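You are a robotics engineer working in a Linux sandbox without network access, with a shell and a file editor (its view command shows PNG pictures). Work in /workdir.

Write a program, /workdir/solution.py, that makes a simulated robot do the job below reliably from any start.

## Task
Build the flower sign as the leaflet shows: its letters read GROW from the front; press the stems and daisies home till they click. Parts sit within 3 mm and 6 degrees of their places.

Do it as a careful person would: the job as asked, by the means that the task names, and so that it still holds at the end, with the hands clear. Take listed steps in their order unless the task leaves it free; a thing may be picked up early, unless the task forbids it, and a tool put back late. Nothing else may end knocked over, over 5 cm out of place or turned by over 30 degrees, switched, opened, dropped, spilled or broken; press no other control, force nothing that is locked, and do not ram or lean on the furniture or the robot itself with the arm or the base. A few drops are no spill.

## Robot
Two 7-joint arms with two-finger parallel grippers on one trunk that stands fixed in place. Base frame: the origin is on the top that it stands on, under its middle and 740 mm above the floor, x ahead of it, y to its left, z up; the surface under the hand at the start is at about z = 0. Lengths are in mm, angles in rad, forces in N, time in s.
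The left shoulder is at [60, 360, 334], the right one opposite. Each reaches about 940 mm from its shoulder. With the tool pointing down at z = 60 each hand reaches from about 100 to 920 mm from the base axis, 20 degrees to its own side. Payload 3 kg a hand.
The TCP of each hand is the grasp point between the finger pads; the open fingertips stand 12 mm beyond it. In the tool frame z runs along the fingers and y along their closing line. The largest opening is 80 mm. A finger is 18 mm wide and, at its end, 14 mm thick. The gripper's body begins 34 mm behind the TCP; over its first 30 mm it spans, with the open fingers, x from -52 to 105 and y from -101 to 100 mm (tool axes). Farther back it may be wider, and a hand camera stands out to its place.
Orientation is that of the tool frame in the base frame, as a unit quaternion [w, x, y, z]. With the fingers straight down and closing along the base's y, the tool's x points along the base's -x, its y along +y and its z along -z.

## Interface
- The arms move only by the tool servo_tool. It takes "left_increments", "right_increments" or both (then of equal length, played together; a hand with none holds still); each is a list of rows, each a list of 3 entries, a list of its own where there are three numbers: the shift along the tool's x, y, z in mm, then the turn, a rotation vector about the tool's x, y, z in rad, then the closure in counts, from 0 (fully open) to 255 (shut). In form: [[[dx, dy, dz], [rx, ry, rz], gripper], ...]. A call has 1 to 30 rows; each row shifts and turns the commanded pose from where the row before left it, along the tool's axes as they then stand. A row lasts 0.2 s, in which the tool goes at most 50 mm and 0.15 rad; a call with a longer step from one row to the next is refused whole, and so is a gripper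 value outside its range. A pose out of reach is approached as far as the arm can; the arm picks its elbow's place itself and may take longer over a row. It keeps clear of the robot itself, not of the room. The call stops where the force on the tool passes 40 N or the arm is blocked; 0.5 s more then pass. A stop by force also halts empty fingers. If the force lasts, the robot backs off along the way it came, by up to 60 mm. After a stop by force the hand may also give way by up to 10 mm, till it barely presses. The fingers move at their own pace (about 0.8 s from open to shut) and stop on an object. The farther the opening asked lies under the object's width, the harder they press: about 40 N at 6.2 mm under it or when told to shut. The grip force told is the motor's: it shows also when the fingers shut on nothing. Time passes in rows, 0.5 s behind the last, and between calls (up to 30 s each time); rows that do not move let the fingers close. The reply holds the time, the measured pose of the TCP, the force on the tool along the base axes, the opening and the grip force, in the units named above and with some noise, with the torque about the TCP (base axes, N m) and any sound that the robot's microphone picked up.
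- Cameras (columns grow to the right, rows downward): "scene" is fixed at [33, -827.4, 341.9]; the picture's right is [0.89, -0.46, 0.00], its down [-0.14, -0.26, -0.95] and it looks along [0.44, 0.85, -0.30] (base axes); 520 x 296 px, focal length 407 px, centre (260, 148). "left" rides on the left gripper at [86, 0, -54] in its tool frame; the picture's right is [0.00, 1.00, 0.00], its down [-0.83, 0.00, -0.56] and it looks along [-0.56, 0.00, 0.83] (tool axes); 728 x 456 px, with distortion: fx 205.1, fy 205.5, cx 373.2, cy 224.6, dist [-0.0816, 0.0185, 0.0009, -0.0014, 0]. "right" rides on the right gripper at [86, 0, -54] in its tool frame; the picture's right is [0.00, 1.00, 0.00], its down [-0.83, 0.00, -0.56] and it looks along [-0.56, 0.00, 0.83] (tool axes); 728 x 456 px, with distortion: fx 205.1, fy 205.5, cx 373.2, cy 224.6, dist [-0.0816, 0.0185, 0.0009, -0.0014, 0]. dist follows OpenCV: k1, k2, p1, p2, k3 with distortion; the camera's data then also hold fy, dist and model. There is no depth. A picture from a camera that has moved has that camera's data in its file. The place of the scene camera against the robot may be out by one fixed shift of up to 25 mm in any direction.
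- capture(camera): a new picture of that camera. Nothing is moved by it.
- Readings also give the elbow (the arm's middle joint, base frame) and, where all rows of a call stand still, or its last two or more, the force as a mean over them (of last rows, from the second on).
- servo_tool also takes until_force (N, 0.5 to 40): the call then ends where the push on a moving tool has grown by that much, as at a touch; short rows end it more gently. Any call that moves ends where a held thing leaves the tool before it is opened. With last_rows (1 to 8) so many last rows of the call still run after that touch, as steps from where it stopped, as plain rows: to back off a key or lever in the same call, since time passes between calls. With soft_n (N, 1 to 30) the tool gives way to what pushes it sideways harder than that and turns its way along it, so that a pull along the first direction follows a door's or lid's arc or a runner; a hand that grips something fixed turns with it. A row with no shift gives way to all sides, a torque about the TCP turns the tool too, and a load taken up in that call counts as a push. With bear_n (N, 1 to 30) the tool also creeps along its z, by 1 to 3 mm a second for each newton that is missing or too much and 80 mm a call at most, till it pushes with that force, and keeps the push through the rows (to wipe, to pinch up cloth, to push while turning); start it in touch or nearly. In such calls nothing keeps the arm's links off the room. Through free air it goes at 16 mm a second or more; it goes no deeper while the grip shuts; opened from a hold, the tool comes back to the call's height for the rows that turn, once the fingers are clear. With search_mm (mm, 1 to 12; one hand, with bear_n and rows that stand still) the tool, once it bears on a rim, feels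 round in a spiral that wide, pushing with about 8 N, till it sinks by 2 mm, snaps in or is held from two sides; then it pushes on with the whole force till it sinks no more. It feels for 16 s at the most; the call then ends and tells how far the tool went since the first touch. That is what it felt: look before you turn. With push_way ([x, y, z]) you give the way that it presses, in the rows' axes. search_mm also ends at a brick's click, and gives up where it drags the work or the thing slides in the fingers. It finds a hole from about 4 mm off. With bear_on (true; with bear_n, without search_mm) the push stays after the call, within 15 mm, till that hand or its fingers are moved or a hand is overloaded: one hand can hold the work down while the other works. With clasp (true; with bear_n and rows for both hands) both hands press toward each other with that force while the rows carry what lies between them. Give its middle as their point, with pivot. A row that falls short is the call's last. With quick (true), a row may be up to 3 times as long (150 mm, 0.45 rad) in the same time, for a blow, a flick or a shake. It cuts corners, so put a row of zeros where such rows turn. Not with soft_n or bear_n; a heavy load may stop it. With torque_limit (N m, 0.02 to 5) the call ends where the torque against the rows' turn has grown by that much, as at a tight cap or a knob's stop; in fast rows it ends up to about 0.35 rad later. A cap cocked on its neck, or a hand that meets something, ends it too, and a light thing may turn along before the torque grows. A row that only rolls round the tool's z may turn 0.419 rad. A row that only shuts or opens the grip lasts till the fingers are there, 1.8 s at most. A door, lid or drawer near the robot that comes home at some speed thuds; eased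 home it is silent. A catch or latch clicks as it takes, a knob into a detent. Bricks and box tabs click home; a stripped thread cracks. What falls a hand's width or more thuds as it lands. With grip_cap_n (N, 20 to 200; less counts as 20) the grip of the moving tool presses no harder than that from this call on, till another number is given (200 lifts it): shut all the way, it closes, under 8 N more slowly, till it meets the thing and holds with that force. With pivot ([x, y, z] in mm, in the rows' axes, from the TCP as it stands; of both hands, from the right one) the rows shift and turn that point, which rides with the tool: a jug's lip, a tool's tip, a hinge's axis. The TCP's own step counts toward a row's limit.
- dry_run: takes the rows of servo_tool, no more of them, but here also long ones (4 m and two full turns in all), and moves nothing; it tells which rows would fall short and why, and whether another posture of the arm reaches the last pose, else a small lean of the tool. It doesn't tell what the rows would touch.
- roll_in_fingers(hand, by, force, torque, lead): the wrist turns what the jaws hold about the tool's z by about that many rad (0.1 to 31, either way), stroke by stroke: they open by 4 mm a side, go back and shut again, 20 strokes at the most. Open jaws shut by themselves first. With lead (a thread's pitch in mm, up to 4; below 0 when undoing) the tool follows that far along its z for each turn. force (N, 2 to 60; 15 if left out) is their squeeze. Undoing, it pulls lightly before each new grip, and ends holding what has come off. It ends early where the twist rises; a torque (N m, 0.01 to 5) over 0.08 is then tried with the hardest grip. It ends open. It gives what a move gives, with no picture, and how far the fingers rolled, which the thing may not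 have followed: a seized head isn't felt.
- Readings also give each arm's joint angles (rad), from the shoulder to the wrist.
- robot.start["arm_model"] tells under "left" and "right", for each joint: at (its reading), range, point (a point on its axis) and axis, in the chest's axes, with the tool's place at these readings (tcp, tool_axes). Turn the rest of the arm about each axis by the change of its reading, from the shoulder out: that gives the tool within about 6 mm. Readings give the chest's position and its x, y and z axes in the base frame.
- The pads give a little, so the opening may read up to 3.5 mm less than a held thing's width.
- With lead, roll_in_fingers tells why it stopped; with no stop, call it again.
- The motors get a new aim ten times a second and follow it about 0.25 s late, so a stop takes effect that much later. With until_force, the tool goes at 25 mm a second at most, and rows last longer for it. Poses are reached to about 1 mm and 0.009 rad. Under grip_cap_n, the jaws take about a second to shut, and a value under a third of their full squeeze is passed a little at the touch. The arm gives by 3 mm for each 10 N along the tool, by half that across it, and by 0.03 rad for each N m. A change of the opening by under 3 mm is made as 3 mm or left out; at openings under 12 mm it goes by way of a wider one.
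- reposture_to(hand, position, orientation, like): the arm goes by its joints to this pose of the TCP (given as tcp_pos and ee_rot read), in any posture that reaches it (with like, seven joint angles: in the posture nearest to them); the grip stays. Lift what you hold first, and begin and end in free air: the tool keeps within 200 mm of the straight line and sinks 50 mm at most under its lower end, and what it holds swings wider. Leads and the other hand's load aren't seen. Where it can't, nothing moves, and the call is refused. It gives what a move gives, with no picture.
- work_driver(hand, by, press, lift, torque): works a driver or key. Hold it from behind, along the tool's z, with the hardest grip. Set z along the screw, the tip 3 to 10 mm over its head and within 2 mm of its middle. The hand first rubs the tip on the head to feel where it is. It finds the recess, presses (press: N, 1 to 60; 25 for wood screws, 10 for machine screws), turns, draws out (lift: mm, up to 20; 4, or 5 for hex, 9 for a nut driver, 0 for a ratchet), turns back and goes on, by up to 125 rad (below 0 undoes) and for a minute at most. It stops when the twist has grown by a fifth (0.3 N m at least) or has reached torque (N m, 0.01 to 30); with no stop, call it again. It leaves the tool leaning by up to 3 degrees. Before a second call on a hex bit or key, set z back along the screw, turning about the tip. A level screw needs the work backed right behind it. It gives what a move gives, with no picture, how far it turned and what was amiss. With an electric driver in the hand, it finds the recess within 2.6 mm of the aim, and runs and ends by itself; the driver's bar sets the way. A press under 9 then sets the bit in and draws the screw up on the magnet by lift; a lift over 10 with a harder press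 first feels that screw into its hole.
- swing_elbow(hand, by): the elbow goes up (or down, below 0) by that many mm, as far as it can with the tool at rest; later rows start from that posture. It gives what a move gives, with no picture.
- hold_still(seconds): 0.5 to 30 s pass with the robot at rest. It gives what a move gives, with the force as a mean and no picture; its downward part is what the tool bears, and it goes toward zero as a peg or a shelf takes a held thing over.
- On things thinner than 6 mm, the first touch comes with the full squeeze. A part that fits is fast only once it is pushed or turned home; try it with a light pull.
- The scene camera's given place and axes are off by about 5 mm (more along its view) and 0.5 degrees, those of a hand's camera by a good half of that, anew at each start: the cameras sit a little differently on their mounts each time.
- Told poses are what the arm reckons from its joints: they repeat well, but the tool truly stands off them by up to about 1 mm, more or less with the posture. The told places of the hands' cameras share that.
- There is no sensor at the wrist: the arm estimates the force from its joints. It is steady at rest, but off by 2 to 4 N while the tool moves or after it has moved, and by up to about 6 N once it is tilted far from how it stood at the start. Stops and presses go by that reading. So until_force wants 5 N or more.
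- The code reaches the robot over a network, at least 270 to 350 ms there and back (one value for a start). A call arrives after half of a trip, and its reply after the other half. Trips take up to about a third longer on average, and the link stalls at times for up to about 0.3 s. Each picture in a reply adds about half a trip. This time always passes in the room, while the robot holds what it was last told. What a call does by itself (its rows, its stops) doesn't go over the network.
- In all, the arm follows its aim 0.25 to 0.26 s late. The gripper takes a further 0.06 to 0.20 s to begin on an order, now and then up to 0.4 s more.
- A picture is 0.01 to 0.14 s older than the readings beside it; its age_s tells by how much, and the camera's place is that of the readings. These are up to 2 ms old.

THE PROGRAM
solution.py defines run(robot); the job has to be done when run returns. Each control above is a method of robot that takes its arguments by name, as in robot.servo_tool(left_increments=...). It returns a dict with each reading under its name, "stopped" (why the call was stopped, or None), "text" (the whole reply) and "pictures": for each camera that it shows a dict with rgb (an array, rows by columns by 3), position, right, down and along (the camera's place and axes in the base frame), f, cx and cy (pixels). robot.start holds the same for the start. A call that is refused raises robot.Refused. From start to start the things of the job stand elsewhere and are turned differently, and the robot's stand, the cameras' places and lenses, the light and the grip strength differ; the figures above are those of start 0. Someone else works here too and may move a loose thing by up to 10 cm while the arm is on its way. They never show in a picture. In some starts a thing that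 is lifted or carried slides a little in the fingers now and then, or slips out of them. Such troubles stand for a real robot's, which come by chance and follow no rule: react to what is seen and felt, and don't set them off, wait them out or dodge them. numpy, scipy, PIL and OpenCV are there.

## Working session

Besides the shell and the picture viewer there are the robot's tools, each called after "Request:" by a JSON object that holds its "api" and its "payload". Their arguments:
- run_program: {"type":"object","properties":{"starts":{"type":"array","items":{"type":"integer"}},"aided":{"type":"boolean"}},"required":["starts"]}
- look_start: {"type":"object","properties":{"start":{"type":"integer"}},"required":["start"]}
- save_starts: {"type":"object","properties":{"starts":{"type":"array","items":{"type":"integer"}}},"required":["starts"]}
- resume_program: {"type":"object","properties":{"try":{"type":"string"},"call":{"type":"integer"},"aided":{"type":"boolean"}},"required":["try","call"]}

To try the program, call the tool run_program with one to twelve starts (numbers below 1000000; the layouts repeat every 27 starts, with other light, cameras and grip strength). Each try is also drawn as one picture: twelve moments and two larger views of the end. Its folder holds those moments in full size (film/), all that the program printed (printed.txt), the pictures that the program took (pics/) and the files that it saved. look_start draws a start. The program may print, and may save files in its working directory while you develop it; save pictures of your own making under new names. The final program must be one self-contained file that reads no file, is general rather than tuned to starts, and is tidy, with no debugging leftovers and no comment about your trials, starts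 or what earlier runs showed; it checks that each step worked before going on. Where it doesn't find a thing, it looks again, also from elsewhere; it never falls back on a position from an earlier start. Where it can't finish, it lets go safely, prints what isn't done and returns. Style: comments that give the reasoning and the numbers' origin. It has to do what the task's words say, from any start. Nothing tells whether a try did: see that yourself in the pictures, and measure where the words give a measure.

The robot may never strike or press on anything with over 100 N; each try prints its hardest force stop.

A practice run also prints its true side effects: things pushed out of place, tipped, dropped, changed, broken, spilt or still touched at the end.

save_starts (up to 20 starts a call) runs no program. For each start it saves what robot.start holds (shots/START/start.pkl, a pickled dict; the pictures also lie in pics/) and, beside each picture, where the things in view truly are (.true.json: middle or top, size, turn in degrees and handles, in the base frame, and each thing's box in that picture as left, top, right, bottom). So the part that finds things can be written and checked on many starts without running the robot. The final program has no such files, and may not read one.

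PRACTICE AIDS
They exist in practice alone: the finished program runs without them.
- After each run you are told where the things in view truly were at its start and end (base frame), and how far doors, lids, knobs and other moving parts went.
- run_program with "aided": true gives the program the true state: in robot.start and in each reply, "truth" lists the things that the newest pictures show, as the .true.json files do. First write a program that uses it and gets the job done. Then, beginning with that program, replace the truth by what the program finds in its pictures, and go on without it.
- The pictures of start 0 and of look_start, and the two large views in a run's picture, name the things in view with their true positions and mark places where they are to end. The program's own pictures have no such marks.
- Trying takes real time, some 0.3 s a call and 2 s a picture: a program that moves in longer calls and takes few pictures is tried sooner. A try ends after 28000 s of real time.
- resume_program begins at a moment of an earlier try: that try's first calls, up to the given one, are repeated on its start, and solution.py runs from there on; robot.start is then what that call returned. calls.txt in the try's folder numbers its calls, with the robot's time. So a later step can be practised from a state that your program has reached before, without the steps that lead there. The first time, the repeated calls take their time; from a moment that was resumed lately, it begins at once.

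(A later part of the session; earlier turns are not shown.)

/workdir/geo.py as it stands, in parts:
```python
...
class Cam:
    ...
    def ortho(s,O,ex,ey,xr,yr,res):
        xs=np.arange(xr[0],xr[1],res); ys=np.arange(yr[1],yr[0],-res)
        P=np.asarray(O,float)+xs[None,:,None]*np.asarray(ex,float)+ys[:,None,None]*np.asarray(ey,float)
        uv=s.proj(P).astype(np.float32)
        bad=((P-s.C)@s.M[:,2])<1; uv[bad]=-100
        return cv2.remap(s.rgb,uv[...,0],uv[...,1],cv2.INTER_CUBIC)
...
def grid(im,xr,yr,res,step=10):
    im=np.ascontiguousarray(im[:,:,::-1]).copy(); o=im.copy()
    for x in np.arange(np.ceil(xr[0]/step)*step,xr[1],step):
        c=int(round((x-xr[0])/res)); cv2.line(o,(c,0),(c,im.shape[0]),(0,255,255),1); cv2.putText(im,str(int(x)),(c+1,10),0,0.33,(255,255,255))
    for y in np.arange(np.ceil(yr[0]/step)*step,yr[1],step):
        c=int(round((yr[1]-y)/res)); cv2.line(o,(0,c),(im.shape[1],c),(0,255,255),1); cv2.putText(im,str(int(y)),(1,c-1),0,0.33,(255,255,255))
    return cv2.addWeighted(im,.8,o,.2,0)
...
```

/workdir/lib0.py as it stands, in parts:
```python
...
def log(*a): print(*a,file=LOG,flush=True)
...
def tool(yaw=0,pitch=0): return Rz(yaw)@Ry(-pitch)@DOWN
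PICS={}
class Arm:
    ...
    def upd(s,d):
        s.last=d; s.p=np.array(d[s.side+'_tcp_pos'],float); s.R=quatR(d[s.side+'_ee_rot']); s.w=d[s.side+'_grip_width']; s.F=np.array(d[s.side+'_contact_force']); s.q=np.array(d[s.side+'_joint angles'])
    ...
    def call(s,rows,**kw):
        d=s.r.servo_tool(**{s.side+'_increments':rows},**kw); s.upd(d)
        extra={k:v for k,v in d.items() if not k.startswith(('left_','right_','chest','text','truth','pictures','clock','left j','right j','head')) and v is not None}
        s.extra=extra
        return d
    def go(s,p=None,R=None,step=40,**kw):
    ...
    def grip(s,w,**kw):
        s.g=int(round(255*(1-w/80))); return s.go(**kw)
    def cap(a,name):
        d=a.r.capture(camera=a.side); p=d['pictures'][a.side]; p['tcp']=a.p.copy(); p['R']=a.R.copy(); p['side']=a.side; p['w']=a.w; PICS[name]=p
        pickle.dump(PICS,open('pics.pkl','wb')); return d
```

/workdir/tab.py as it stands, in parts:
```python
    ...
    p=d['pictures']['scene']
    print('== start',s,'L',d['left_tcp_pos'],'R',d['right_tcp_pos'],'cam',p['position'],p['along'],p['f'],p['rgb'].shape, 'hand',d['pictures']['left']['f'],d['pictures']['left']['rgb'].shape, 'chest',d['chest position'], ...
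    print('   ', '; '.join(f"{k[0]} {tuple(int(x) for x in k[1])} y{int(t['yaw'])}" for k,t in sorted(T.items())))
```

Request:
{"api": "run_program", "payload": {"starts": [0], "aided": true}}

```text
start 0: the program ran to its end; ended at 57 s after 137 calls; force stops 0; side effects: none; picture: runs/007_start0/film.png
truly, at the start (base frame, mm): sign plinth middle [200.0, 52.0, 14.0], turned -94.0 degrees; gee letter middle [383.0, 225.0, 53.0], turned 92.0 degrees; ar letter middle [313.0, 224.0, 53.0], turned -88.0 degrees; oh letter middle [310.0, 319.0, 53.0], turned -88.0 degrees; double-u letter middle [380.0, 318.0, 53.0], turned -88.0 degrees; little pot middle [517.0, -256.0, 14.0], turned 56.0 degrees; little pot middle [390.0, -140.0, 14.0], turned -157.0 degrees; long stem middle [360.0, -305.0, 75.0], turned -90.0 degrees; daisy head middle [317.0, -392.0, 9.0], turned 162.0 degrees; short stem middle [360.0, -225.0, 57.0], turned -90.0 degrees; daisy head middle [237.0, -282.0, 9.0], turned -95.0 degrees; leaflet middle [557.0, 9.0, 133.0], turned -91.0 degrees; flower holder middle [320.0, -265.0, 14.0], turned -90.0 degrees; letter holder middle [347.0, 273.0, 11.0], turned -88.0 degrees; pencil middle [600.0, -500.0, 4.0], turned -50.0 degrees
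truly, at the end (base frame, mm): sign plinth middle [200.0, 52.0, 14.0], turned -94.0 degrees; gee letter middle [383.0, 225.0, 53.0], turned 92.0 degrees; ar letter middle [313.0, 224.0, 53.0], turned -88.0 degrees; oh letter middle [310.0, 319.0, 53.0], turned -88.0 degrees; double-u letter middle [380.0, 318.0, 53.0], turned -88.0 degrees; little pot middle [517.0, -256.0, 14.0], turned 56.0 degrees; little pot middle [390.0, -140.0, 14.0], turned -157.0 degrees; long stem middle [360.0, -305.0, 75.0], turned -90.0 degrees; daisy head middle [317.0, -392.0, 9.0], turned 162.0 degrees; short stem middle [360.0, -225.0, 57.0], turned -90.0 degrees; daisy head middle [237.0, -282.0, 9.0], turned -95.0 degrees; leaflet middle [557.0, 9.0, 133.0], turned -91.0 degrees; flower holder middle [320.0, -265.0, 14.0], turned -90.0 degrees; letter holder middle [347.0, 273.0, 11.0], turned -88.0 degrees
```

```bash
cd /workdir; grep -v "^[lr] " runs/007_start0/log.txt | head -5;  grep -v "^[lr] " runs/007_start0/log.txt | sed -e 's/(row 1: //; s/the arm would meet //; s/no clear posture reaches the last pose from here/NOCLEAR/; s/short by //; s/it does with the tool turned by/lean/; s/rad about the base axes)//; s/ mm and /|/; s/another posture.*/OTHER/; s/the last pose.*/../' | cut -c1-110 | grep -v "^L -1.0"
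```

```text
L 0 20 0 290 every row is in reach
L 0 20 0 260 every row is in reach
L 0 20 0 230 every row is in reach
L 0 20 0 200 (row 1: the arm would meet the robot's body; short by 130.0 mm and 0.0 rad; no clear posture reaches the last pose from here; it does with the tool turned by [-0.192, 0.192, 0.0] rad about the base axes)
L 0 20 90 290 every row is in reach
L 0 20 0 290 every row is in reach
L 0 20 0 260 every row is in reach
L 0 20 0 230 every row is in reach
L 0 20 0 200 the robot's body; 130.0|0.0 rad; NOCLEAR; lean [-0.192, 0.192, 0.0] 
L 0 20 90 290 every row is in reach
L 0 20 90 260 every row is in reach
L 0 20 90 230 every row is in reach
L 0 20 90 200 the robot's body; 129.0|0.628 rad; NOCLEAR; lean [-0.192, 0.192, 0.0] 
L 0 20 -90 290 every row is in reach
L 0 20 -90 260 every row is in reach
L 0 20 -90 230 every row is in reach
L 0 20 -90 200 the robot's body; 129.0|0.628 rad; NOCLEAR; lean [0.0, 0.262, 0.0] 
L 0 20 180 290 every row is in reach
L 0 20 180 260 every row is in reach
L 0 20 180 230 every row is in reach
L 0 20 180 200 the robot's body; 129.0|1.257 rad; OTHER
L 0 20 180 170 the robot's body; 170.0|1.588 rad; OTHER
L 0 20 180 140 the robot's body; 201.0|1.763 rad; NOCLEAR; lean [0.0, 0.262, 0.0] 
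L 0 100 0 290 every row is in reach
L 0 100 0 260 every row is in reach
L 0 100 0 230 the robot's body; 78.0|0.0 rad; OTHER
L 0 100 0 200 the robot's body; 105.0|0.0 rad; OTHER
L 0 100 0 170 the robot's body; 131.0|0.0 rad; NOCLEAR; lean [-0.192, 0.192, 0.0] 
L 0 100 90 290 every row is in reach
L 0 100 90 260 every row is in reach
L 0 100 90 230 the robot's body; 66.0|0.436 rad; OTHER
L 0 100 90 200 the robot's body; 103.0|0.628 rad; NOCLEAR; lean [-0.192, 0.192, 0.0] 
L 0 100 -90 290 every row is in reach
L 0 100 -90 260 every row is in reach
L 0 100 -90 230 the robot's body; 77.0|0.506 rad; OTHER
L 0 100 -90 200 the robot's body; 106.0|0.646 rad; NOCLEAR; lean [0.0, 0.262, 0.0] 
L 0 100 180 290 joint 7 at its end (1 is at the shoulder); 11.0|0.175 rad; OTHER
L 0 100 180 260 joint 4, 7 at its end (1 is at the shoulder); 14.0|0.209 rad; OTHER
L 0 100 180 230 the robot's body; 65.0|0.855 rad; OTHER
L 0 100 180 200 the robot's body; 103.0|1.274 rad; OTHER
L 0 100 180 170 the robot's body; 132.0|1.501 rad; NOCLEAR; lean [0.262, 0.0, 0.0] 
L 0 170 0 290 every row is in reach
L 0 170 0 260 the robot's body; 12.0|0.0 rad; NOCLEAR; lean [-0.262, 0.0, 0.0] 
L 0 170 90 290 every row is in reach
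L 0 170 90 260 the robot's body; 7.0|0.07 rad; NOCLEAR; lean [0.0, -0.262, 0.0] 
L 0 170 -90 290 every row is in reach
L 0 170 -90 260 the robot's body; 12.0|0.105 rad; NOCLEAR; lean [0.0, 0.262, 0.0] 
L 0 170 180 290 the robot's body; 13.0|0.279 rad; OTHER
L 0 170 180 260 the robot's body; 17.0|0.332 rad; NOCLEAR; lean [0.192, -0.192, 0.0] 
R 100 0 260 every row is in reach
R 100 0 230 the other arm; 47.0|0.0 rad; NOCLEAR; lean [0.0, 0.262, 0.0] 
R 100 90 260 the other arm; 19.0|0.07 rad; NOCLEAR; lean [0.192, 0.192, 0.0] 
R 100 180 260 every row is in reach
R 100 180 230 the other arm; 30.0|0.209 rad; NOCLEAR; lean [0.262, 0.0, 0.0] 
R 170 0 260 the other arm; 10.0|0.0 rad; NOCLEAR; lean [0.192, 0.192, 0.0] 
R 170 90 260 the other arm; 10.0|0.035 rad; NOCLEAR; lean [0.192, 0.192, 0.0] 
R 170 180 260 every row is in reach
R 170 180 230 the other arm; 28.0|0.209 rad; NOCLEAR; lean [0.262, 0.0, 0.0] 
Rm 20 0 160 every row is in reach
Rm 20 0 130 the robot's body; 13.0|0.0 rad; NOCLEAR; lean [-0.192, 0.192, 0.0] 
Rm 20 90 160 every row is in reach
Rm 20 90 130 the robot's body; 8.0|0.035 rad; NOCLEAR; lean [-0.192, 0.192, 0.0] 
Rm 20 180 160 every row is in reach
Rm 20 180 130 every row is in reach
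Rm 20 180 100 every row is in reach
Rm 20 180 70 the robot's body; 22.0|0.14 rad; NOCLEAR; lean [-0.367, 0.367, 0.0] 
Rm 20 -90 160 every row is in reach
Rm 20 -90 130 the robot's body; 29.0|0.105 rad; NOCLEAR; lean [0.0, 0.262, 0.0] 
Rm 100 0 160 every row is in reach
Rm 100 0 130 every row is in reach
Rm 100 0 100 the robot's body; 14.0|0.0 rad; NOCLEAR; lean [-0.192, 0.192, 0.0] 
Rm 100 90 160 every row is in reach
Rm 100 90 130 every row is in reach
Rm 100 90 100 the robot's body; 11.0|0.035 rad; NOCLEAR; lean [-0.192, 0.192, 0.0] 
Rm 100 180 160 every row is in reach
Rm 100 180 130 every row is in reach
Rm 100 180 100 every row is in reach
Rm 100 180 70 every row is in reach
Rm 100 -90 160 the robot's body; 5.0|0.017 rad; OTHER
Rm 100 -90 130 the robot's body; 26.0|0.105 rad; OTHER
Rm 100 -90 100 the robot's body; 50.0|0.192 rad; NOCLEAR; lean [0.0, 0.262, 0.0] 
```

```bash
cd /workdir; cat > tab2.py <<'E'
import pickle, json, numpy as np
S={'L':np.array([60,360]),'R':np.array([60,-360])}
def rr(p): return '%3d/%3d'%tuple(np.linalg.norm(np.array(p[:2])-S[k]) for k in 'LR')
for s in range(27):
    T={}
    for c in ['scene','left','right']:
        for t in json.load(open(f'shots/{s}/pics/000_{c}.true.json'))['things']:
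            T[(t['name'],tuple(t['centre']))]=t
    g=lambda n:[t for k,t in T.items() if k[0]==n]
    pl=g('sign plinth')[0]; a=np.radians(pl['yaw']); u=np.array([np.cos(a),np.sin(a)]); c=np.array(pl['centre'][:2])
    print('%2d'%s,'slots',' '.join(rr(c+u*x) for x in(-175,-108,-40,28,103,175)),'| let',' '.join(rr(g(n+' letter')[0]['centre']) if g(n+' letter') else '   -   ' for n in('gee','ar','oh','double-u')),'| st',' '.join(rr(t['centre']) for t in g('long stem')+g('short stem')),'| pot',' '.join(rr(t['centre']) for t in g('little pot')),'| d',' '.join(rr(t['centre']) for t in g('daisy head')))
E
python3 tab2.py
```

```text
 0 slots 202/605 248/540 303/473 363/408 431/336 499/269 | let 350/668 287/636 253/723 322/749 | st 729/305 657/328 | pot 767/468 599/396 | d 794/258 665/193
 1 slots 459/394 405/452 354/513 309/576 271/646 252/714 | let 289/894 219/844    -    298/959 | st 636/327 | pot 438/282 369/375 | d 721/286 630/141
 2 slots 213/631 255/567 308/503 365/440 432/373 498/312 | let 398/827 328/790 332/874 400/904 | st 718/331 642/345 | pot 309/416 845/293 | d 544/388 492/254
 3 slots 174/691 197/625 238/558 290/491 353/418 418/348 | let 274/841 206/816 248/906 305/927 | st 639/337 570/381 | pot 509/242 717/378 | d 501/448 621/449
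 4 slots 358/501 300/554 245/610 200/669 167/735 165/800 | let 329/951 293/956 380/1050 407/1044 | st 529/382 460/439 | pot 573/529 460/534 | d 590/302
 5 slots 280/536 334/473 393/411 455/351 524/289 592/237 | let 280/682 212/695 253/788 311/775 | st 859/318 784/307 | pot 752/155 677/300 | d 600/159 524/394
 6 slots 390/517 337/570 290/626 253/684 228/750 227/815 | let 373/961 351/984 443/1073 459/1051 | st 536/351 468/412 | pot 488/470 454/292 | d 303/448 522/220
 7 slots 414/392 368/458 329/526 300/593 284/667 287/739 | let 265/863 195/824 224/905 286/939 | st  | pot 263/464 | d 662/421
 8 slots 563/227 546/195 537/183 536/195 546/232 564/282 | let 405/349 360/366 287/457 341/442 | st 1023/370 946/314 | pot 761/229 910/196 | d 1079/445 1099/394
 9 slots 188/542 175/544 187/554 221/572 273/601 331/635 | let 336/785 266/751 266/836 335/865 | st 639/337 570/381 | pot 613/140 370/374 | d 512/471 601/420
10 slots 203/624 243/558 294/491 351/425 417/353 483/285 | let 389/822 320/786 323/870 392/901 | st 761/313 687/324 | pot 474/418 629/144 | d 565/340 625/224
11 slots 213/631 255/567 308/503 365/440 432/373 498/312 | let 301/818 232/782 242/866 309/897 | st  | pot 296/434 848/435 | d 655/400 466/430
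12 slots 240/819 225/754 229/687 253/621 295/549 346/481 | let 292/984 245/956 325/1043 360/1068 | st 542/407 475/459 | pot 614/228 207/541 | d 531/218 365/379
13 slots 320/720 326/655 346/589 378/524 423/453 473/386 | let 413/885 347/830 324/891 395/942 | st  | pot 174/550 588/140 | d 448/293 620/420
14 slots 395/598 342/563 295/534 256/512 230/497 227/494 | let 339/728 271/698 260/786 330/811 | st 865/376 802/388 | pot 680/212 824/229 | d 394/401 675/340
15 slots 232/823 218/758 225/692 250/627 294/556 346/489 | let 338/997 276/956 332/1036 384/1071 | st 591/386 554/458 | pot 134/632 | d 553/331 568/527
16 slots 241/623 281/560 331/496 386/433 451/367 516/306 | let 379/834 316/781 286/846 356/895 | st 708/269 637/303 | pot 463/466 734/447 | d 383/358 746/191
17 slots 306/517 360/455 419/394 480/335 549/276 617/227 | let 267/692 203/663 177/752 246/775 | st 835/386 757/371 | pot 424/317 481/431 | d 838/322 544/192
18 slots 213/827 193/761 195/695 220/629 265/556 319/487 | let 318/955 275/949 358/1043 391/1048 | st 532/487 474/542 | pot 514/221 | d 321/689 399/600
19 slots 220/678 247/613 289/548 339/484 401/415 463/351 | let 281/808 233/826 311/918 347/900 | st  | pot 775/454 375/355 | d 500/237 519/423
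20 slots 182/814 166/748 175/682 208/616 260/544 319/476 | let 329/995 276/966 347/1053 390/1079 | st 557/458 509/521 | pot 331/658 | d 612/338
21 slots 450/651 486/601 529/555 577/513 634/473 692/444 | let 807/332 809/396 903/442 899/385 | st 232/769 256/701 | pot 432/758 550/865 | d 408/880 182/662
22 slots 828/251 764/241 700/248 637/273 568/316 504/367 | let 346/436 316/422 228/516 268/525 | st 1052/415 972/354 | pot 961/400 946/241 | d 1071/412
23 slots 195/554 257/488 322/422 388/357 461/286 532/221 | let 293/710 222/700 238/794 303/801 | st 777/217 707/235 | pot 535/186 381/436 | d 541/318 836/327
24 slots 636/389 580/424 526/466 475/514 425/572 384/631 | let 792/404 834/474 911/470 870/399 | st 239/746 262/673 | pot 121/707 313/878 | d 525/617 236/840
25 slots 205/798 182/731 182/663 206/595 252/520 307/448 | let 327/988 275/962 349/1052 390/1073 | st 531/308 480/385 | pot 379/647 639/606 | d 540/527
26 slots 183/704 214/642 259/580 313/519 378/455 443/397 | let 409/931 340/881 341/949 410/995 | st 651/250 574/287 | pot 431/299 379/615 | d 291/444 498/466
```

```bash
cd /workdir; cat > solution.py <<'E'
exec(open('/workdir/lib0.py').read())
def run(robot):
    L=Arm(robot,'left'); R=Arm(robot,'right')
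    L.go([634,151,380]); L.go([400,450,380])
    R.go([473,-210,380]); R.go([350,-150,300])
    L.go([350,272,200]);L.go([340,272,150],tool(0,0)); L.cap('lf3')
    L.go([410,272,150],tool(0,0)); L.cap('lf4')
    L.go([340,272,150],tool(-1.57,0)); L.cap('lf5')
    R.go([360,-265,180],tool(0,0)); R.cap('f0')
    R.go([317,-392,200],tool(0,0)); R.go([317,-392,150],tool(np.pi/2,0)); R.go([317,-392,60]); R.cap('d0')
    R.go([317,-392,200]);R.go([390,-140,200],tool(np.pi/2,0)); R.go([390,-140,150],tool(0,0)); R.go([390,-140,60],tool(0,0)); R.cap('p0')
    R.go([390,-140,200],tool(0,0));
    R.go([330,-80,170],tool(np.pi/2,0.9))
    for name,(x,y,z) in dict(R=(313,224,84),O=(310,319,84),W=(380,318,68),G=(383,225,84)).items():
        L.g=128
        L.go([x,y,150],tool(-np.pi/2+0.035,0))
        L.go([x,y,z]); L.cap(name+'pre'); L.grip(0); L.cap(name+'held0')
        L.go([x,y,z+140]); L.cap(name+'held1')
        L.go([330,20,z+125],tool(0,0)); R.cap(name+'obs')
        PICS[name+'obs']['other']=(L.p.copy(),L.R.copy())
        if name=='R':
            L.go([330,60,z+125],tool(0,0)); L.go([330,60,z+125],tool(-np.pi/2,0)); R.cap(name+'obs2'); PICS[name+'obs2']['other']=(L.p.copy(),L.R.copy())
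        L.go([x,y,z+120],tool(-np.pi/2+0.035,0)); L.go([x,y,z+20]); L.go([x,y,z],step=5,until_force=8); L.grip(40); L.go([x,y,150])
    L.go([330,200,200]); L.g=0
    for i,(p,Rm) in enumerate([([330,60,150],tool(0,0)),([330,80,150],tool(-np.pi/2,0)),([330,150,120],tool(0,0)),([330,170,120],tool(-np.pi/2,0))]):
        L.go(p,Rm); R.cap(f'hand{i}'); PICS[f'hand{i}']['other']=(L.p.copy(),L.R.copy())
    pickle.dump(PICS,open('pics.pkl','wb'))
E
```

```text
(no output)
```

Request:
{"api": "run_program", "payload": {"starts": [0], "aided": true}}

```text
start 0: the program ran to its end; ended at 141 s after 92 calls; force stops 1, the hardest at 43 N; side effects: none; picture: runs/008_start0/film.png
truly, at the start (base frame, mm): sign plinth middle [200.0, 52.0, 14.0], turned -94.0 degrees; gee letter middle [383.0, 225.0, 53.0], turned 92.0 degrees; ar letter middle [313.0, 224.0, 53.0], turned -88.0 degrees; oh letter middle [310.0, 319.0, 53.0], turned -88.0 degrees; double-u letter middle [380.0, 318.0, 53.0], turned -88.0 degrees; little pot middle [517.0, -256.0, 14.0], turned 56.0 degrees; little pot middle [390.0, -140.0, 14.0], turned -157.0 degrees; long stem middle [360.0, -305.0, 75.0], turned -90.0 degrees; daisy head middle [317.0, -392.0, 9.0], turned 162.0 degrees; short stem middle [360.0, -225.0, 57.0], turned -90.0 degrees; daisy head middle [237.0, -282.0, 9.0], turned -95.0 degrees; leaflet middle [557.0, 9.0, 133.0], turned -91.0 degrees; flower holder middle [320.0, -265.0, 14.0], turned -90.0 degrees; letter holder middle [347.0, 273.0, 11.0], turned -88.0 degrees; pencil middle [600.0, -500.0, 4.0], turned -50.0 degrees
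truly, at the end (base frame, mm): sign plinth middle [200.0, 52.0, 14.0], turned -94.0 degrees; gee letter middle [383.0, 226.0, 53.0], turned 92.0 degrees; ar letter middle [313.0, 225.0, 53.0], turned -88.0 degrees; oh letter middle [310.0, 319.0, 53.0], turned -88.0 degrees; double-u letter middle [380.0, 318.0, 53.0], turned -88.0 degrees; little pot middle [517.0, -256.0, 14.0], turned 56.0 degrees; little pot middle [390.0, -140.0, 14.0], turned -157.0 degrees; long stem middle [360.0, -305.0, 75.0], turned -90.0 degrees; daisy head middle [317.0, -392.0, 9.0], turned 162.0 degrees; short stem middle [360.0, -225.0, 57.0], turned -90.0 degrees; daisy head middle [237.0, -282.0, 9.0], turned -95.0 degrees; letter holder middle [346.0, 273.0, 11.0], turned -88.0 degrees; flower holder middle [320.0, -265.0, 14.0], turned -90.0 degrees; leaflet middle [557.0, 9.0, 133.0], turned -91.0 degrees
```

```bash
cd /workdir; grep -n "stop\|reach" runs/008_start0/log.txt | cut -c1-330; grep "^l \[313\. 224\." runs/008_start0/log.txt | cut -c1-150; python3 -c "
from geo import *
P=pickle.load(open('runs/008_start0/pics.pkl','rb'))
cal=pickle.load(open('cal0.pkl','rb'))
ims=[]
for k in ['Gobs','Robs','Oobs','Wobs']:
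    p,R=P[k]['other']; c=Cam(P[k],cal['right'])
    ims.append(grid(c.ortho(p+[0,-8,0],[1,0,0],[0,0,1],(-45,45),(-90,40),0.2),(-45,45),(-90,40),0.2))
cv2.imwrite('v/a.png',np.hstack(ims))
ims=[P[k]['rgb'][::-1,::-1,::-1][50:,180:550] for k in ['Gheld1','Rheld1','Oheld1','Wheld1']]
cv2.imwrite('v/b.png',np.hstack(ims))
"
```

```text
11:r [ 317. -392.  150.] err [-0.2 -0.1 46.7] [  0.     0.   -83.58] F [-1.6  1.8  0. ] w 80.0 0.1 {'right hand out of reach, approached as far as the arm can': "row 2 (row 2: the arm would meet the robot's body; short by 4.0 mm and 0.122 rad)"} 24.6
12:r [ 317. -392.   60.] err [ -0.3  -0.1 136.7] [ 0.    0.   -0.11] F [-1.7  1.7  0. ] w 80.0 0.0 {'right hand out of reach, approached as far as the arm can': "row 1 (row 1: the arm would meet the robot's body; short by 34.0 mm and 0.0 rad)"} 25.6
31:l [310. 319. 150.] err [  1.5 -27.3   0.9] [-0.08 -0.08 -0.06] F [-1.5 -0.6  1. ] w 39.5 0.2 {'left hand out of reach, approached as far as the arm can': "row 3 (row 3: the arm would meet the robot's body; short by 28.0 mm and 0.0 rad)"} 68.2
32:l [310. 319.  84.] err [  1.4 -27.3  65.2] [0. 0. 0.] F [-1.8 -1.   0.5] w 39.5 0.1 {'left hand out of reach, approached as far as the arm can': "row 1 (row 1: the arm would meet the robot's body; short by 35.0 mm and 0.0 rad)"} 69.2
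34:l [310. 319. 224.] err [  1.4 -25.5 -71.6] [0. 0. 0.] F [-1.7 -1.7  0.9] w 0.0 27.4 {'left hand out of reach, approached as far as the arm can': "row 1 (row 1: the arm would meet the robot's body; short by 36.0 mm and 0.0 rad)"} 72.6
37:l [310. 319. 104.] err [ 0.   0.2 84.3] [ 0.   -0.16 -0.06] F [-0.1 -0.4  1.6] w 0.0 27.6 {'left hand out of reach, approached as far as the arm can': "row 1 (row 1: the arm would meet the robot's body; short by 17.0 mm and 0.0 rad)"} 81.2
38:l [310. 319.  84.] err [ -0.2   0.  104.2] [0. 0. 0.] F [ 0.1 -0.5  1.9] w 0.0 27.5 {'left hand out of reach, approached as far as the arm can': "row 1 (row 1: the arm would meet the robot's body; short by 5.0 mm and 0.0 rad)"} 82.2
40:l [310. 319. 150.] err [-0.2  0.  38.1] [0. 0. 0.] F [ 0.1 -0.5  1.9] w 40.0 0.0 {'left hand out of reach, approached as far as the arm can': "row 1 (row 1: the arm would meet the robot's body; short by 38.0 mm and 0.0 rad)"} 84.9
41:l [380. 318. 150.] err [-70.2   1.   38.1] [ 0.   -0.16 -0.06] F [ 0.1 -0.5  1.9] w 40.0 0.0 {'left hand out of reach, approached as far as the arm can': "row 1 (row 1: the arm would meet the robot's body; short by 40.0 mm and 0.0 rad)"} 86.0
42:l [380. 318.  68.] err [-70.2   1.  120.1] [0. 0. 0.] F [ 0.1 -0.4  1.9] w 40.0 0.2 {'left hand out of reach, approached as far as the arm can': "row 1 (row 1: the arm would meet the robot's body; short by 35.0 mm and 0.0 rad)"} 87.0
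44:l [380. 318. 208.] err [-70.2   1.  -19.9] [0. 0. 0.] F [ 0.1 -0.5  1.9] w 0.0 31.3 {'left hand out of reach, approached as far as the arm can': "row 1 (row 1: the arm would meet the robot's body; short by 37.0 mm and 0.0 rad)"} 90.4
48:l [380. 318.  68.] err [ 2.7  0.9 17.4] [0.48 0.49 0.26] F [-0.2 -0.8  6.3] w 0.2 1.3 {'stopped': 'stopped in row 2 (left hand): the force on the tool passed its limit at 43 N (the readings are from after the stop); the commanded pose is now the measured one', 'stops so far': '1, the hardest at 43 N', 'stopped in row 2 (left 
49:l [382.7 318.9  85.4] err [0. 0. 0.] [-0.08 -0.08 -0.  ] F [-1.3 -1.1  1.4] w 40.0 0.1 {'stops so far': '1, the hardest at 43 N'} 102.6
50:l [380. 318. 150.] err [-1.3 -0.2 -0.6] [-0.08 -0.24 -0.  ] F [ 1.2 -1.3 -0.3] w 40.0 0.0 {'stops so far': '1, the hardest at 43 N'} 104.1
51:l [383. 225. 150.] err [-1.  -0.1 -0.9] [-0.16 -0.33 -0.06] F [-2.3  0.   1.1] w 40.0 0.1 {'stops so far': '1, the hardest at 43 N'} 105.7
52:l [383. 225.  84.] err [-0.4 -0.4 -0.7] [-0.08 -0.24 -0.06] F [-0.1  0.4  0.6] w 40.0 0.1 {'stops so far': '1, the hardest at 43 N'} 107.0
53:l [383. 225.  84.] err [-0.7 -0.1 -0.7] [-0.16 -0.16 -0.06] F [0.1 0.3 0.7] w 17.5 39.7 {'stops so far': '1, the hardest at 43 N'} 108.9
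54:l [383. 225. 224.] err [-1.2  0.1 -0.1] [-0.16 -0.16 -0.06] F [-1.1 -0.2 -0.1] w 17.5 39.7 {'stops so far': '1, the hardest at 43 N'} 111.4
55:l [330.  20. 209.] err [-0.5  0.4  0.4] [ 0.   -0.11 -0.23] F [-1.2  0.  -0.8] w 17.5 40.2 {'stops so far': '1, the hardest at 43 N'} 115.1
56:l [383. 225. 204.] err [-1.4  0.8  0.5] [-0.32 -0.17  0.26] F [ 0.2 -0.9  0.6] w 17.5 40.0 {'stops so far': '1, the hardest at 43 N'} 118.9
57:l [383. 225. 104.] err [-0.8  0.2  0.5] [ 0.01 -0.32  0.1 ] F [ 0.   0.8 -0.2] w 17.5 40.1 {'stops so far': '1, the hardest at 43 N'} 120.4
58:l [383. 225.  84.] err [-0.9  0.   0.4] [-0.08 -0.24  0.1 ] F [-0.4 -0.6  0.5] w 17.5 40.2 {'stops so far': '1, the hardest at 43 N'} 122.0
59:l [383. 225.  84.] err [-0.8  0.   0.4] [-0.08 -0.24  0.1 ] F [-0.3  0.   1.3] w 39.5 0.1 {'stops so far': '1, the hardest at 43 N'} 123.3
60:l [383. 225. 150.] err [-1.2  0.2  0.3] [-0.16 -0.33  0.1 ] F [-1.8 -1.3  0.5] w 39.5 0.1 {'stops so far': '1, the hardest at 43 N'} 124.6
61:l [330. 200. 200.] err [-1.2  0.5  0.3] [-0.07 -0.57  0.26] F [-0.4  0.7  0.8] w 39.5 0.1 {'stops so far': '1, the hardest at 43 N'} 125.8
62:l [330.  60. 150.] err [-0.7  0.   0.7] [-0.23  0.11  0.23] F [-2.6 -1.3  0.7] w 79.5 0.0 {'stops so far': '1, the hardest at 43 N'} 129.0
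63:l [330.  80. 150.] err [-0.6  0.4  0.9] [-0.24 -0.41 -0.16] F [-0.2 -1.1  1.7] w 79.5 0.1 {'stops so far': '1, the hardest at 43 N'} 133.1
64:l [330. 150. 120.] err [-0.2 -0.2  0.4] [-0.11 -0.34  0.11] F [-1.1 -1.   1. ] w 79.5 0.0 {'stops so far': '1, the hardest at 43 N'} 136.9
65:l [330. 170. 120.] err [-1.2 -0.7  0.3] [-0.24  0.08 -0.16] F [-0.4 -1.7  0.2] w 79.5 0.1 {'stops so far': '1, the hardest at 43 N'} 140.8
l [313. 224. 150.] err [0.5 0.3 0.5] [ 0.16 -0.16 -0.22] F [-2.8  1.   1.8] w 40.0 0.0 {} 44.5
l [313. 224.  84.] err [0.2 0.1 0.7] [ 0.   -0.16 -0.22] F [-0.7 -0.3  0. ] w 40.0 0.1 {} 45.7
l [313. 224.  84.] err [0.1 0.1 0.5] [ 0.   -0.16 -0.22] F [-0.7 -0.4 -0.2] w 17.5 40.3 {} 47.6
l [313. 224. 224.] err [ 0.  -0.1  0.6] [-0.08 -0.08 -0.3 ] F [-2.1 -0.2  0.8] w 17.5 39.8 {} 49.8
l [313. 224. 204.] err [ 0.3 -0.2  0.9] [-0.24 -0.09 -0.06] F [-0.2 -2.  -0.4] w 17.5 39.9 {} 61.0
l [313. 224. 104.] err [ 0.4 -0.3  1.1] [-0.08 -0.08 -0.06] F [-0.2  1.5  1.8] w 17.5 40.0 {} 62.4
l [313. 224.  84.] err [0.5 0.3 1. ] [-0.16 -0.   -0.06] F [-0.2 -1.1 -0.1] w 17.5 40.2 {} 64.0
l [313. 224.  84.] err [0.5 0.3 1. ] [-0.08 -0.08 -0.06] F [-0.1 -1.1  0.2] w 39.5 0.1 {} 65.4
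l [313. 224. 150.] err [0.5 0.  0.9] [-0.24 -0.09 -0.06] F [-2.7  0.8  1.2] w 39.5 0.0 {} 66.6
```

View /workdir/v/a.png

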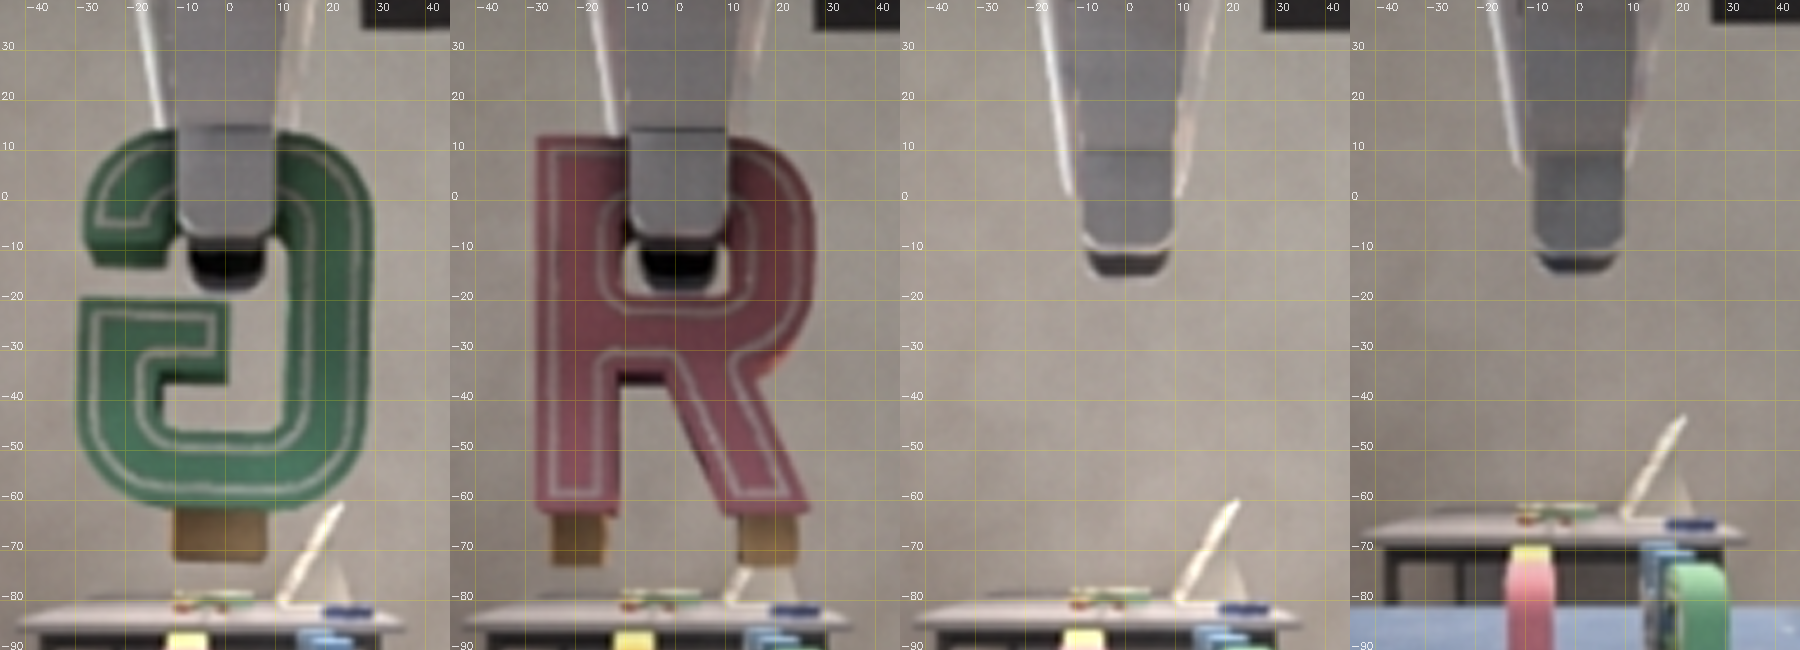

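View /workdir/v/b.png

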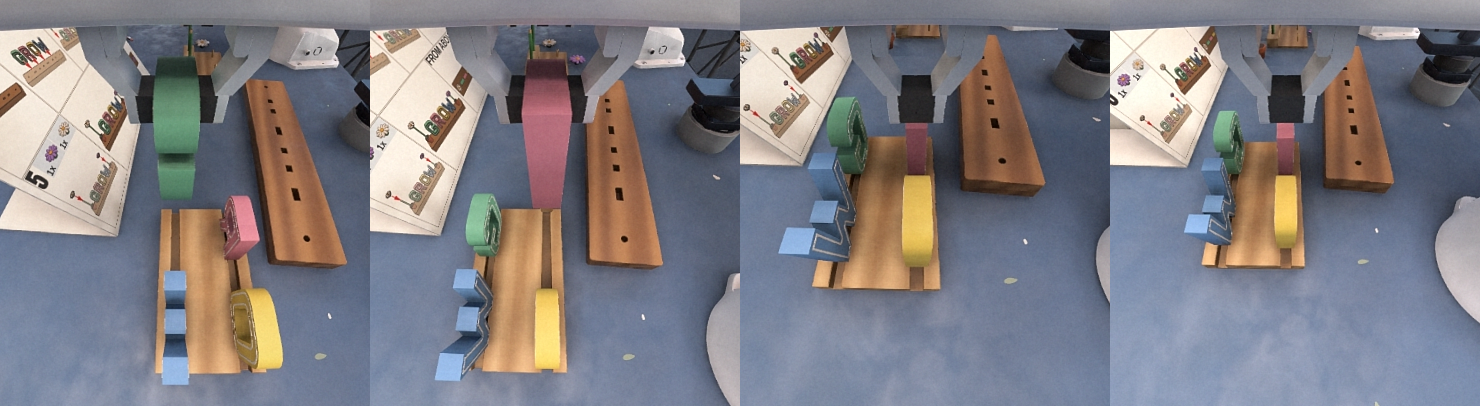

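```bash
cd /workdir; python3 -c "
from geo import *
P=pickle.load(open('runs/008_start0/pics.pkl','rb'))
cal=pickle.load(open('cal0.pkl','rb'))
ims=[]
for k in ['hand2','hand3']:
    p,R=P[k]['other']; c=Cam(P[k],cal['right'])
    ims.append(grid(c.ortho(p,[1,0,0],[0,0,1],(-130,130),(-20,170),0.35),(-130,130),(-20,170),0.35,20))
ims2=[]
for k in ['hand0','hand1']:
    p,R=P[k]['other']; c=Cam(P[k],cal['right'])
    ims2.append(grid(c.ortho(p,[1,0,0],[0,0,1],(-130,130),(-20,110),0.35),(-130,130),(-20,110),0.35,20))
cv2.imwrite('v/a.png',np.vstack([np.hstack(ims),np.hstack(ims2)]))
"
```

```text
(no output)
```

View /workdir/v/a.png

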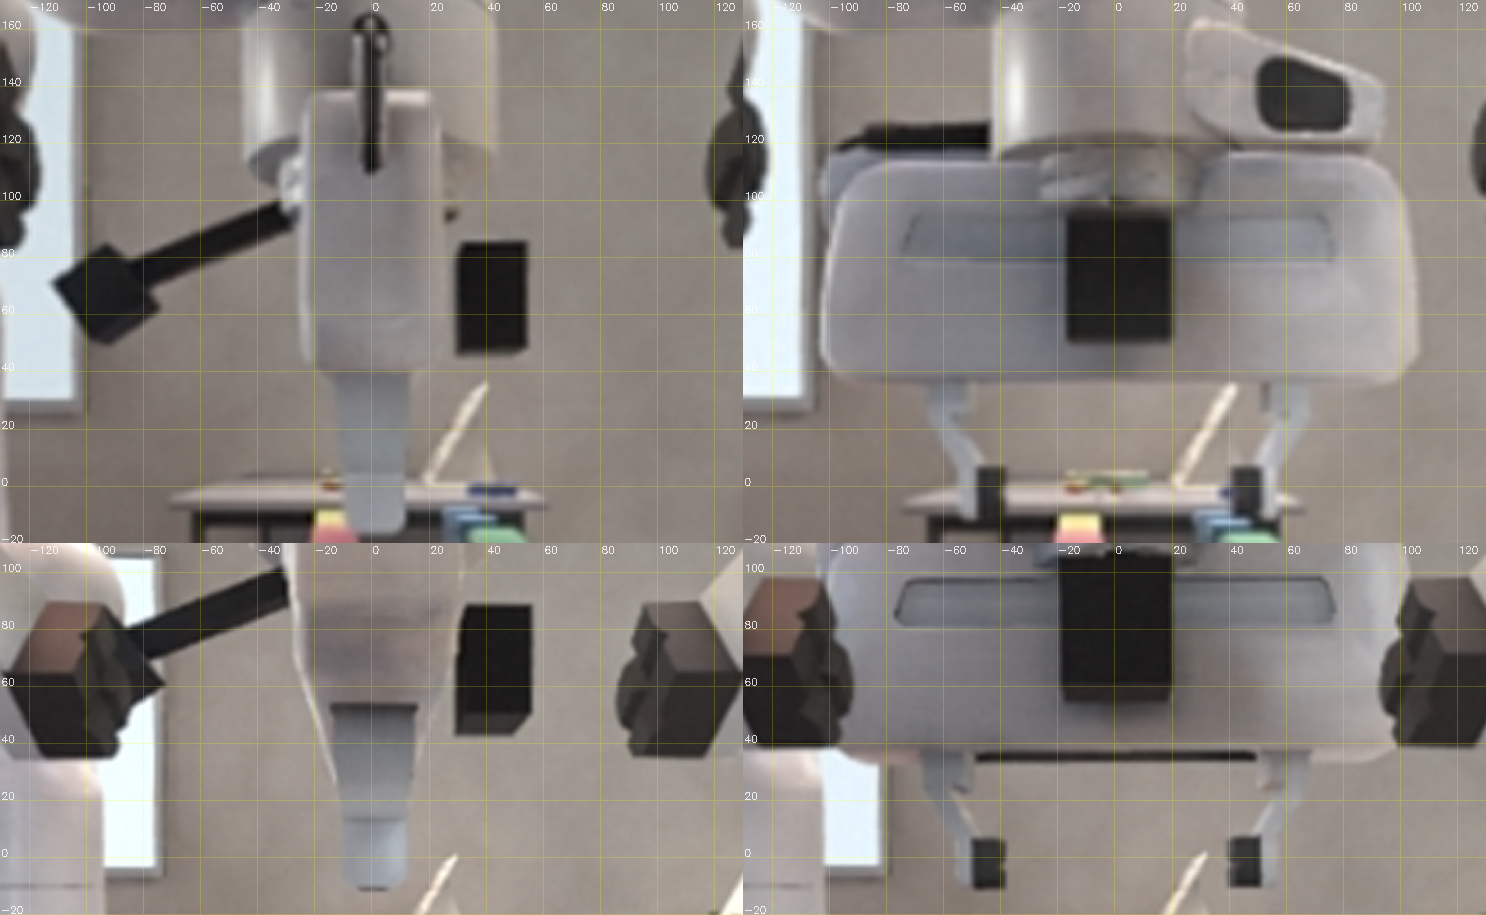

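```bash
cd /workdir; cat > kin.py <<'E'
import numpy as np
from scipy.spatial.transform import Rotation as Rot
DH=[(0,334,0),(0,0,-1),(0,316,1),(82.5,0,1),(-82.5,384,-1),(0,0,1),(88,0,1)]
SIGN={'right':np.array([1,1,1,-1,1,-1,1.]),'left':np.array([-1,1,-1,-1,-1,-1,-1.])}
ZERO={'right':np.array([0,0,0,0,0,np.pi,0]),'left':np.array([0,0,0,0,0,np.pi,0])}
BASE={'left':np.array([60,360.,0]),'right':np.array([60,-360.,0])}
def frames(side,q):
    th=np.atleast_2d(q)*SIGN[side]+ZERO[side]; n=len(th)
    T=np.tile(np.eye(4),(n,1,1)); T[:,:3,3]=BASE[side]; out=[T]
    for i,(a,d,s) in enumerate(DH):
        ca=1-abs(s); c,sn=np.cos(th[:,i]),np.sin(th[:,i]); A=np.zeros((n,4,4))
        A[:,0,0],A[:,0,1],A[:,0,3]=c,-sn,a
        A[:,1,0],A[:,1,1],A[:,1,2],A[:,1,3]=sn*ca,c*ca,-s,-s*d
        A[:,2,0],A[:,2,1],A[:,2,2],A[:,2,3]=sn*s,c*s,ca,ca*d
        A[:,3,3]=1; T=T@A; out.append(T)
    A=np.diag([-1.,-1,1,1]); A[2,3]=207; out.append(T@A)
    return np.stack(out,1)
if __name__=='__main__':
    import pickle
    np.set_printoptions(precision=3,suppress=True)
    for s in (0,1,8,12):
        d=pickle.load(open(f'shots/{s}/start.pkl','rb'))
        for side in ('left','right'):
            F=frames(side,d[side+'_joint angles'])[0]; print(F[-1][:3,3]-d[side+'_tcp_pos'],F[-1][:3,:3].ravel(),F[4][:3,3]-d[side+'_elbow'])
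E
python3 kin.py
cat > solution.py <<'E'
exec(open('/workdir/lib0.py').read())
def run(robot):
    L=Arm(robot,'left'); R=Arm(robot,'right')
    rng=np.random.default_rng(int(robot.start['left_tcp_pos'][0]))
    out=[]
    def repo(A,p,Rm):
        q=Rot.from_matrix(Rm).as_quat()
        try: d=robot.reposture_to(hand=A.side,position=list(map(float,p)),orientation=[q[3],q[0],q[1],q[2]])
        except robot.Refused as e: log('refused',str(e)[:200]); return False
        A.upd(d); A.cp=A.p.copy(); A.cR=A.R.copy(); log('repo',A.p-p,d['clock'],d['stopped'],d['text'][-200:] if len(out)<2 else ''); return True
    def probe(A,p0,dirn,Rm,tag):
        if not repo(A,p0,Rm): return
        for step,n in((10,30),(2,8)):
            A.cp=A.p.copy(); A.cR=A.R.copy()
            d=A.call([[(A.R.T@dirn*step).tolist(),[0,0,0],0]]*n)
        out.append((tag,A.side,np.array(d['left_joint angles']),np.array(d['right_joint angles']),A.p.copy(),A.R.copy(),str(A.extra)))
        log(tag,A.p,A.q,str(A.extra)[60:200]); pickle.dump(out,open('bd.pkl','wb'))
        A.call([[(A.R.T@-dirn*30).tolist(),[0,0,0],0]]*4)
    def rndR(): 
        a=rng.uniform(0,6.28); t=rng.uniform(0,0.8)
        return Rot.from_rotvec([t*np.cos(a),t*np.sin(a),0]).as_matrix()@tool(rng.uniform(-3.14,3.14))
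    L.go(L.p+[0,0,120]); R.go(R.p+[0,0,170]); R.go([400,-400,400])
    t0=time.time()
    for i in range(70):
        az=rng.uniform(-2.0,-0.2); u=np.array([np.cos(az),np.sin(az),0])
        probe(R,np.array([60,-360,rng.uniform(90,220)])+400*u,-u,rndR(),'self')
    log('time',time.time()-t0)
E
```

```text
[0.359 0.089 0.402] [-1.    -0.    -0.    -0.     1.    -0.001  0.    -0.001 -1.   ] [-0.18   0.419  0.488]
[ 0.456 -0.06   0.625] [-1.     0.001  0.002  0.001  1.     0.    -0.002  0.    -1.   ] [-0.098 -0.062  0.375]
[-0.217 -0.283 -0.525] [-1.     0.001 -0.     0.001  1.    -0.     0.    -0.    -1.   ] [ 0.312 -0.388 -0.708]
[-0.063 -0.182  0.012] [-1.     0.001 -0.001  0.001  1.     0.001  0.001  0.001 -1.   ] [ 0.298 -0.15  -0.51 ]
[-0.196 -0.265  0.122] [-1.     0.002  0.001  0.002  1.     0.    -0.001  0.    -1.   ] [-0.494 -0.509  0.014]
[0.067 0.025 0.214] [-1.     0.001  0.     0.001  1.    -0.001 -0.    -0.001 -1.   ] [-0.14  -0.118  0.254]
[0.189 0.001 0.072] [-1.     0.    -0.001  0.     1.    -0.001  0.001 -0.001 -1.   ] [-0.174 -0.336  0.749]
[-0.143  0.26  -0.872] [-1.     0.001 -0.001  0.001  1.    -0.001  0.001 -0.001 -1.   ] [ 0.376  0.662 -0.359]
```

Request:
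{"api": "run_program", "payload": {"starts": [18], "aided": true}}

```text
start 18: the program ran to its end; ended at 866 s after 283 calls; force stops 0; side effects: none; picture: runs/009_start18/film.png
truly, at the start (base frame, mm): sign plinth middle [247.0, 269.0, 14.0], turned -93.0 degrees; gee letter middle [305.0, 564.0, 53.0], turned 84.0 degrees; ar letter middle [235.0, 573.0, 53.0], turned -96.0 degrees; oh letter middle [246.0, 667.0, 53.0], turned -96.0 degrees; double-u letter middle [315.0, 657.0, 53.0], turned -96.0 degrees; little pot middle [131.0, -150.0, 14.0], turned 16.0 degrees; long stem middle [421.0, -32.0, 75.0], turned -87.0 degrees; daisy head middle [365.0, 258.0, 9.0], turned 26.0 degrees; short stem middle [417.0, 48.0, 57.0], turned -87.0 degrees; daisy head middle [393.0, 140.0, 9.0], turned 105.0 degrees; flower holder middle [379.0, 7.0, 14.0], turned -87.0 degrees; leaflet middle [544.0, 388.0, 133.0], turned -87.0 degrees; letter holder middle [275.0, 617.0, 11.0], turned -96.0 degrees
truly, at the end (base frame, mm): sign plinth middle [247.0, 269.0, 14.0], turned -93.0 degrees; gee letter middle [305.0, 564.0, 53.0], turned 84.0 degrees; ar letter middle [235.0, 573.0, 53.0], turned -96.0 degrees; oh letter middle [246.0, 667.0, 53.0], turned -96.0 degrees; double-u letter middle [315.0, 657.0, 53.0], turned -96.0 degrees; little pot middle [131.0, -150.0, 14.0], turned 16.0 degrees; long stem middle [421.0, -32.0, 75.0], turned -87.0 degrees; daisy head middle [365.0, 258.0, 9.0], turned 26.0 degrees; short stem middle [417.0, 48.0, 57.0], turned -87.0 degrees; daisy head middle [393.0, 140.0, 9.0], turned 105.0 degrees; pencil middle [600.0, -300.0, 4.0], turned -50.0 degrees; leaflet middle [544.0, 388.0,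 133.0], turned -87.0 degrees
```

```bash
cd /workdir; f=$(ls -d runs/*start18 | tail -1); grep -c . $f/log.txt; head -16 $f/log.txt | cut -c1-260; tail -2 $f/log.txt | cut -c1-200; grep refused $f/log.txt | sort | uniq -c | head
```

```text
150
l [340.2 422.5 417.4] err [ 0.  -0.1  0.3] [-0.   -0.11  0.  ] F [ 0.3 -1.  -1.2] w 80.0 0.0 {} 1.4
r [475.6  93.5 420.5] err [ 0.1 -0.5 -0.4] [0. 0. 0.] F [-1.8  0.6 -1.1] w 80.0 0.1 {} 3.4
r [ 400. -400.  400.] err [ 1.   0.2 -1. ] [-0.    0.11 -0.  ] F [-0.3  0.  -0.4] w 80.0 0.1 {} 7.6
repo [0.49 0.69 0.44] 10.9 None angles: [-0.414, -0.143, -0.037, 2.793, 1.426, 0.297, 1.52]
right_elbow: [92.0, -378.0, 658.8]
chest position: [0.0, -0.1, 333.9]
chest axes: [[1.0, -0.0001, 0.0], [0.0001, 1.0, 0.0], [0.0, 0.0, 1.0]]
self [ 339.5 -515.8  162.5] [-1.   -0.46  0.59  3.03  1.56  0.52  1.5 ] : 'row 2 (row 2: joint 4 at its end (1 is at the shoulder); short by 4.0 mm and 0.0 rad)'}
repo [-0.3  -0.25  0.07] 21.8 None joint angles: [-1.234, 0.017, 0.223, 2.368, 0.129, 1.216, -0.866]
right_elbow: [106.0, -435.1, 648.9]
chest position: [0.0, -0.1, 333.9]
chest axes: [[1.0, 0.0, 0.0], [0.0, 1.0, 0.0], [0.0, 0.0, 1.0]]
self [ 149.2 -487.3  202.8] [-1.88 -1.23  0.99  3.03  0.73  1.71 -1.55] 
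repo [ 0.19 -0.25 -0.02] 34.2 None 
self [ 274.6 -440.9  154.9] [-1.63 -1.72  1.39  3.04  1.48  2.06 -1.89] : 'row 3 (row 3: joint 2, 4 at its end (1 is at the shoulder); short by 4.0 mm and 0.0 rad)'}
repo [-0.06  0.83  0.55] 46.0 None 
self [ 298.8 -438.3  102.8] [ 0.54 -0.23 -0.62  3.03 -1.25  0.84 -0.21] 
time 691.1729190349579
```

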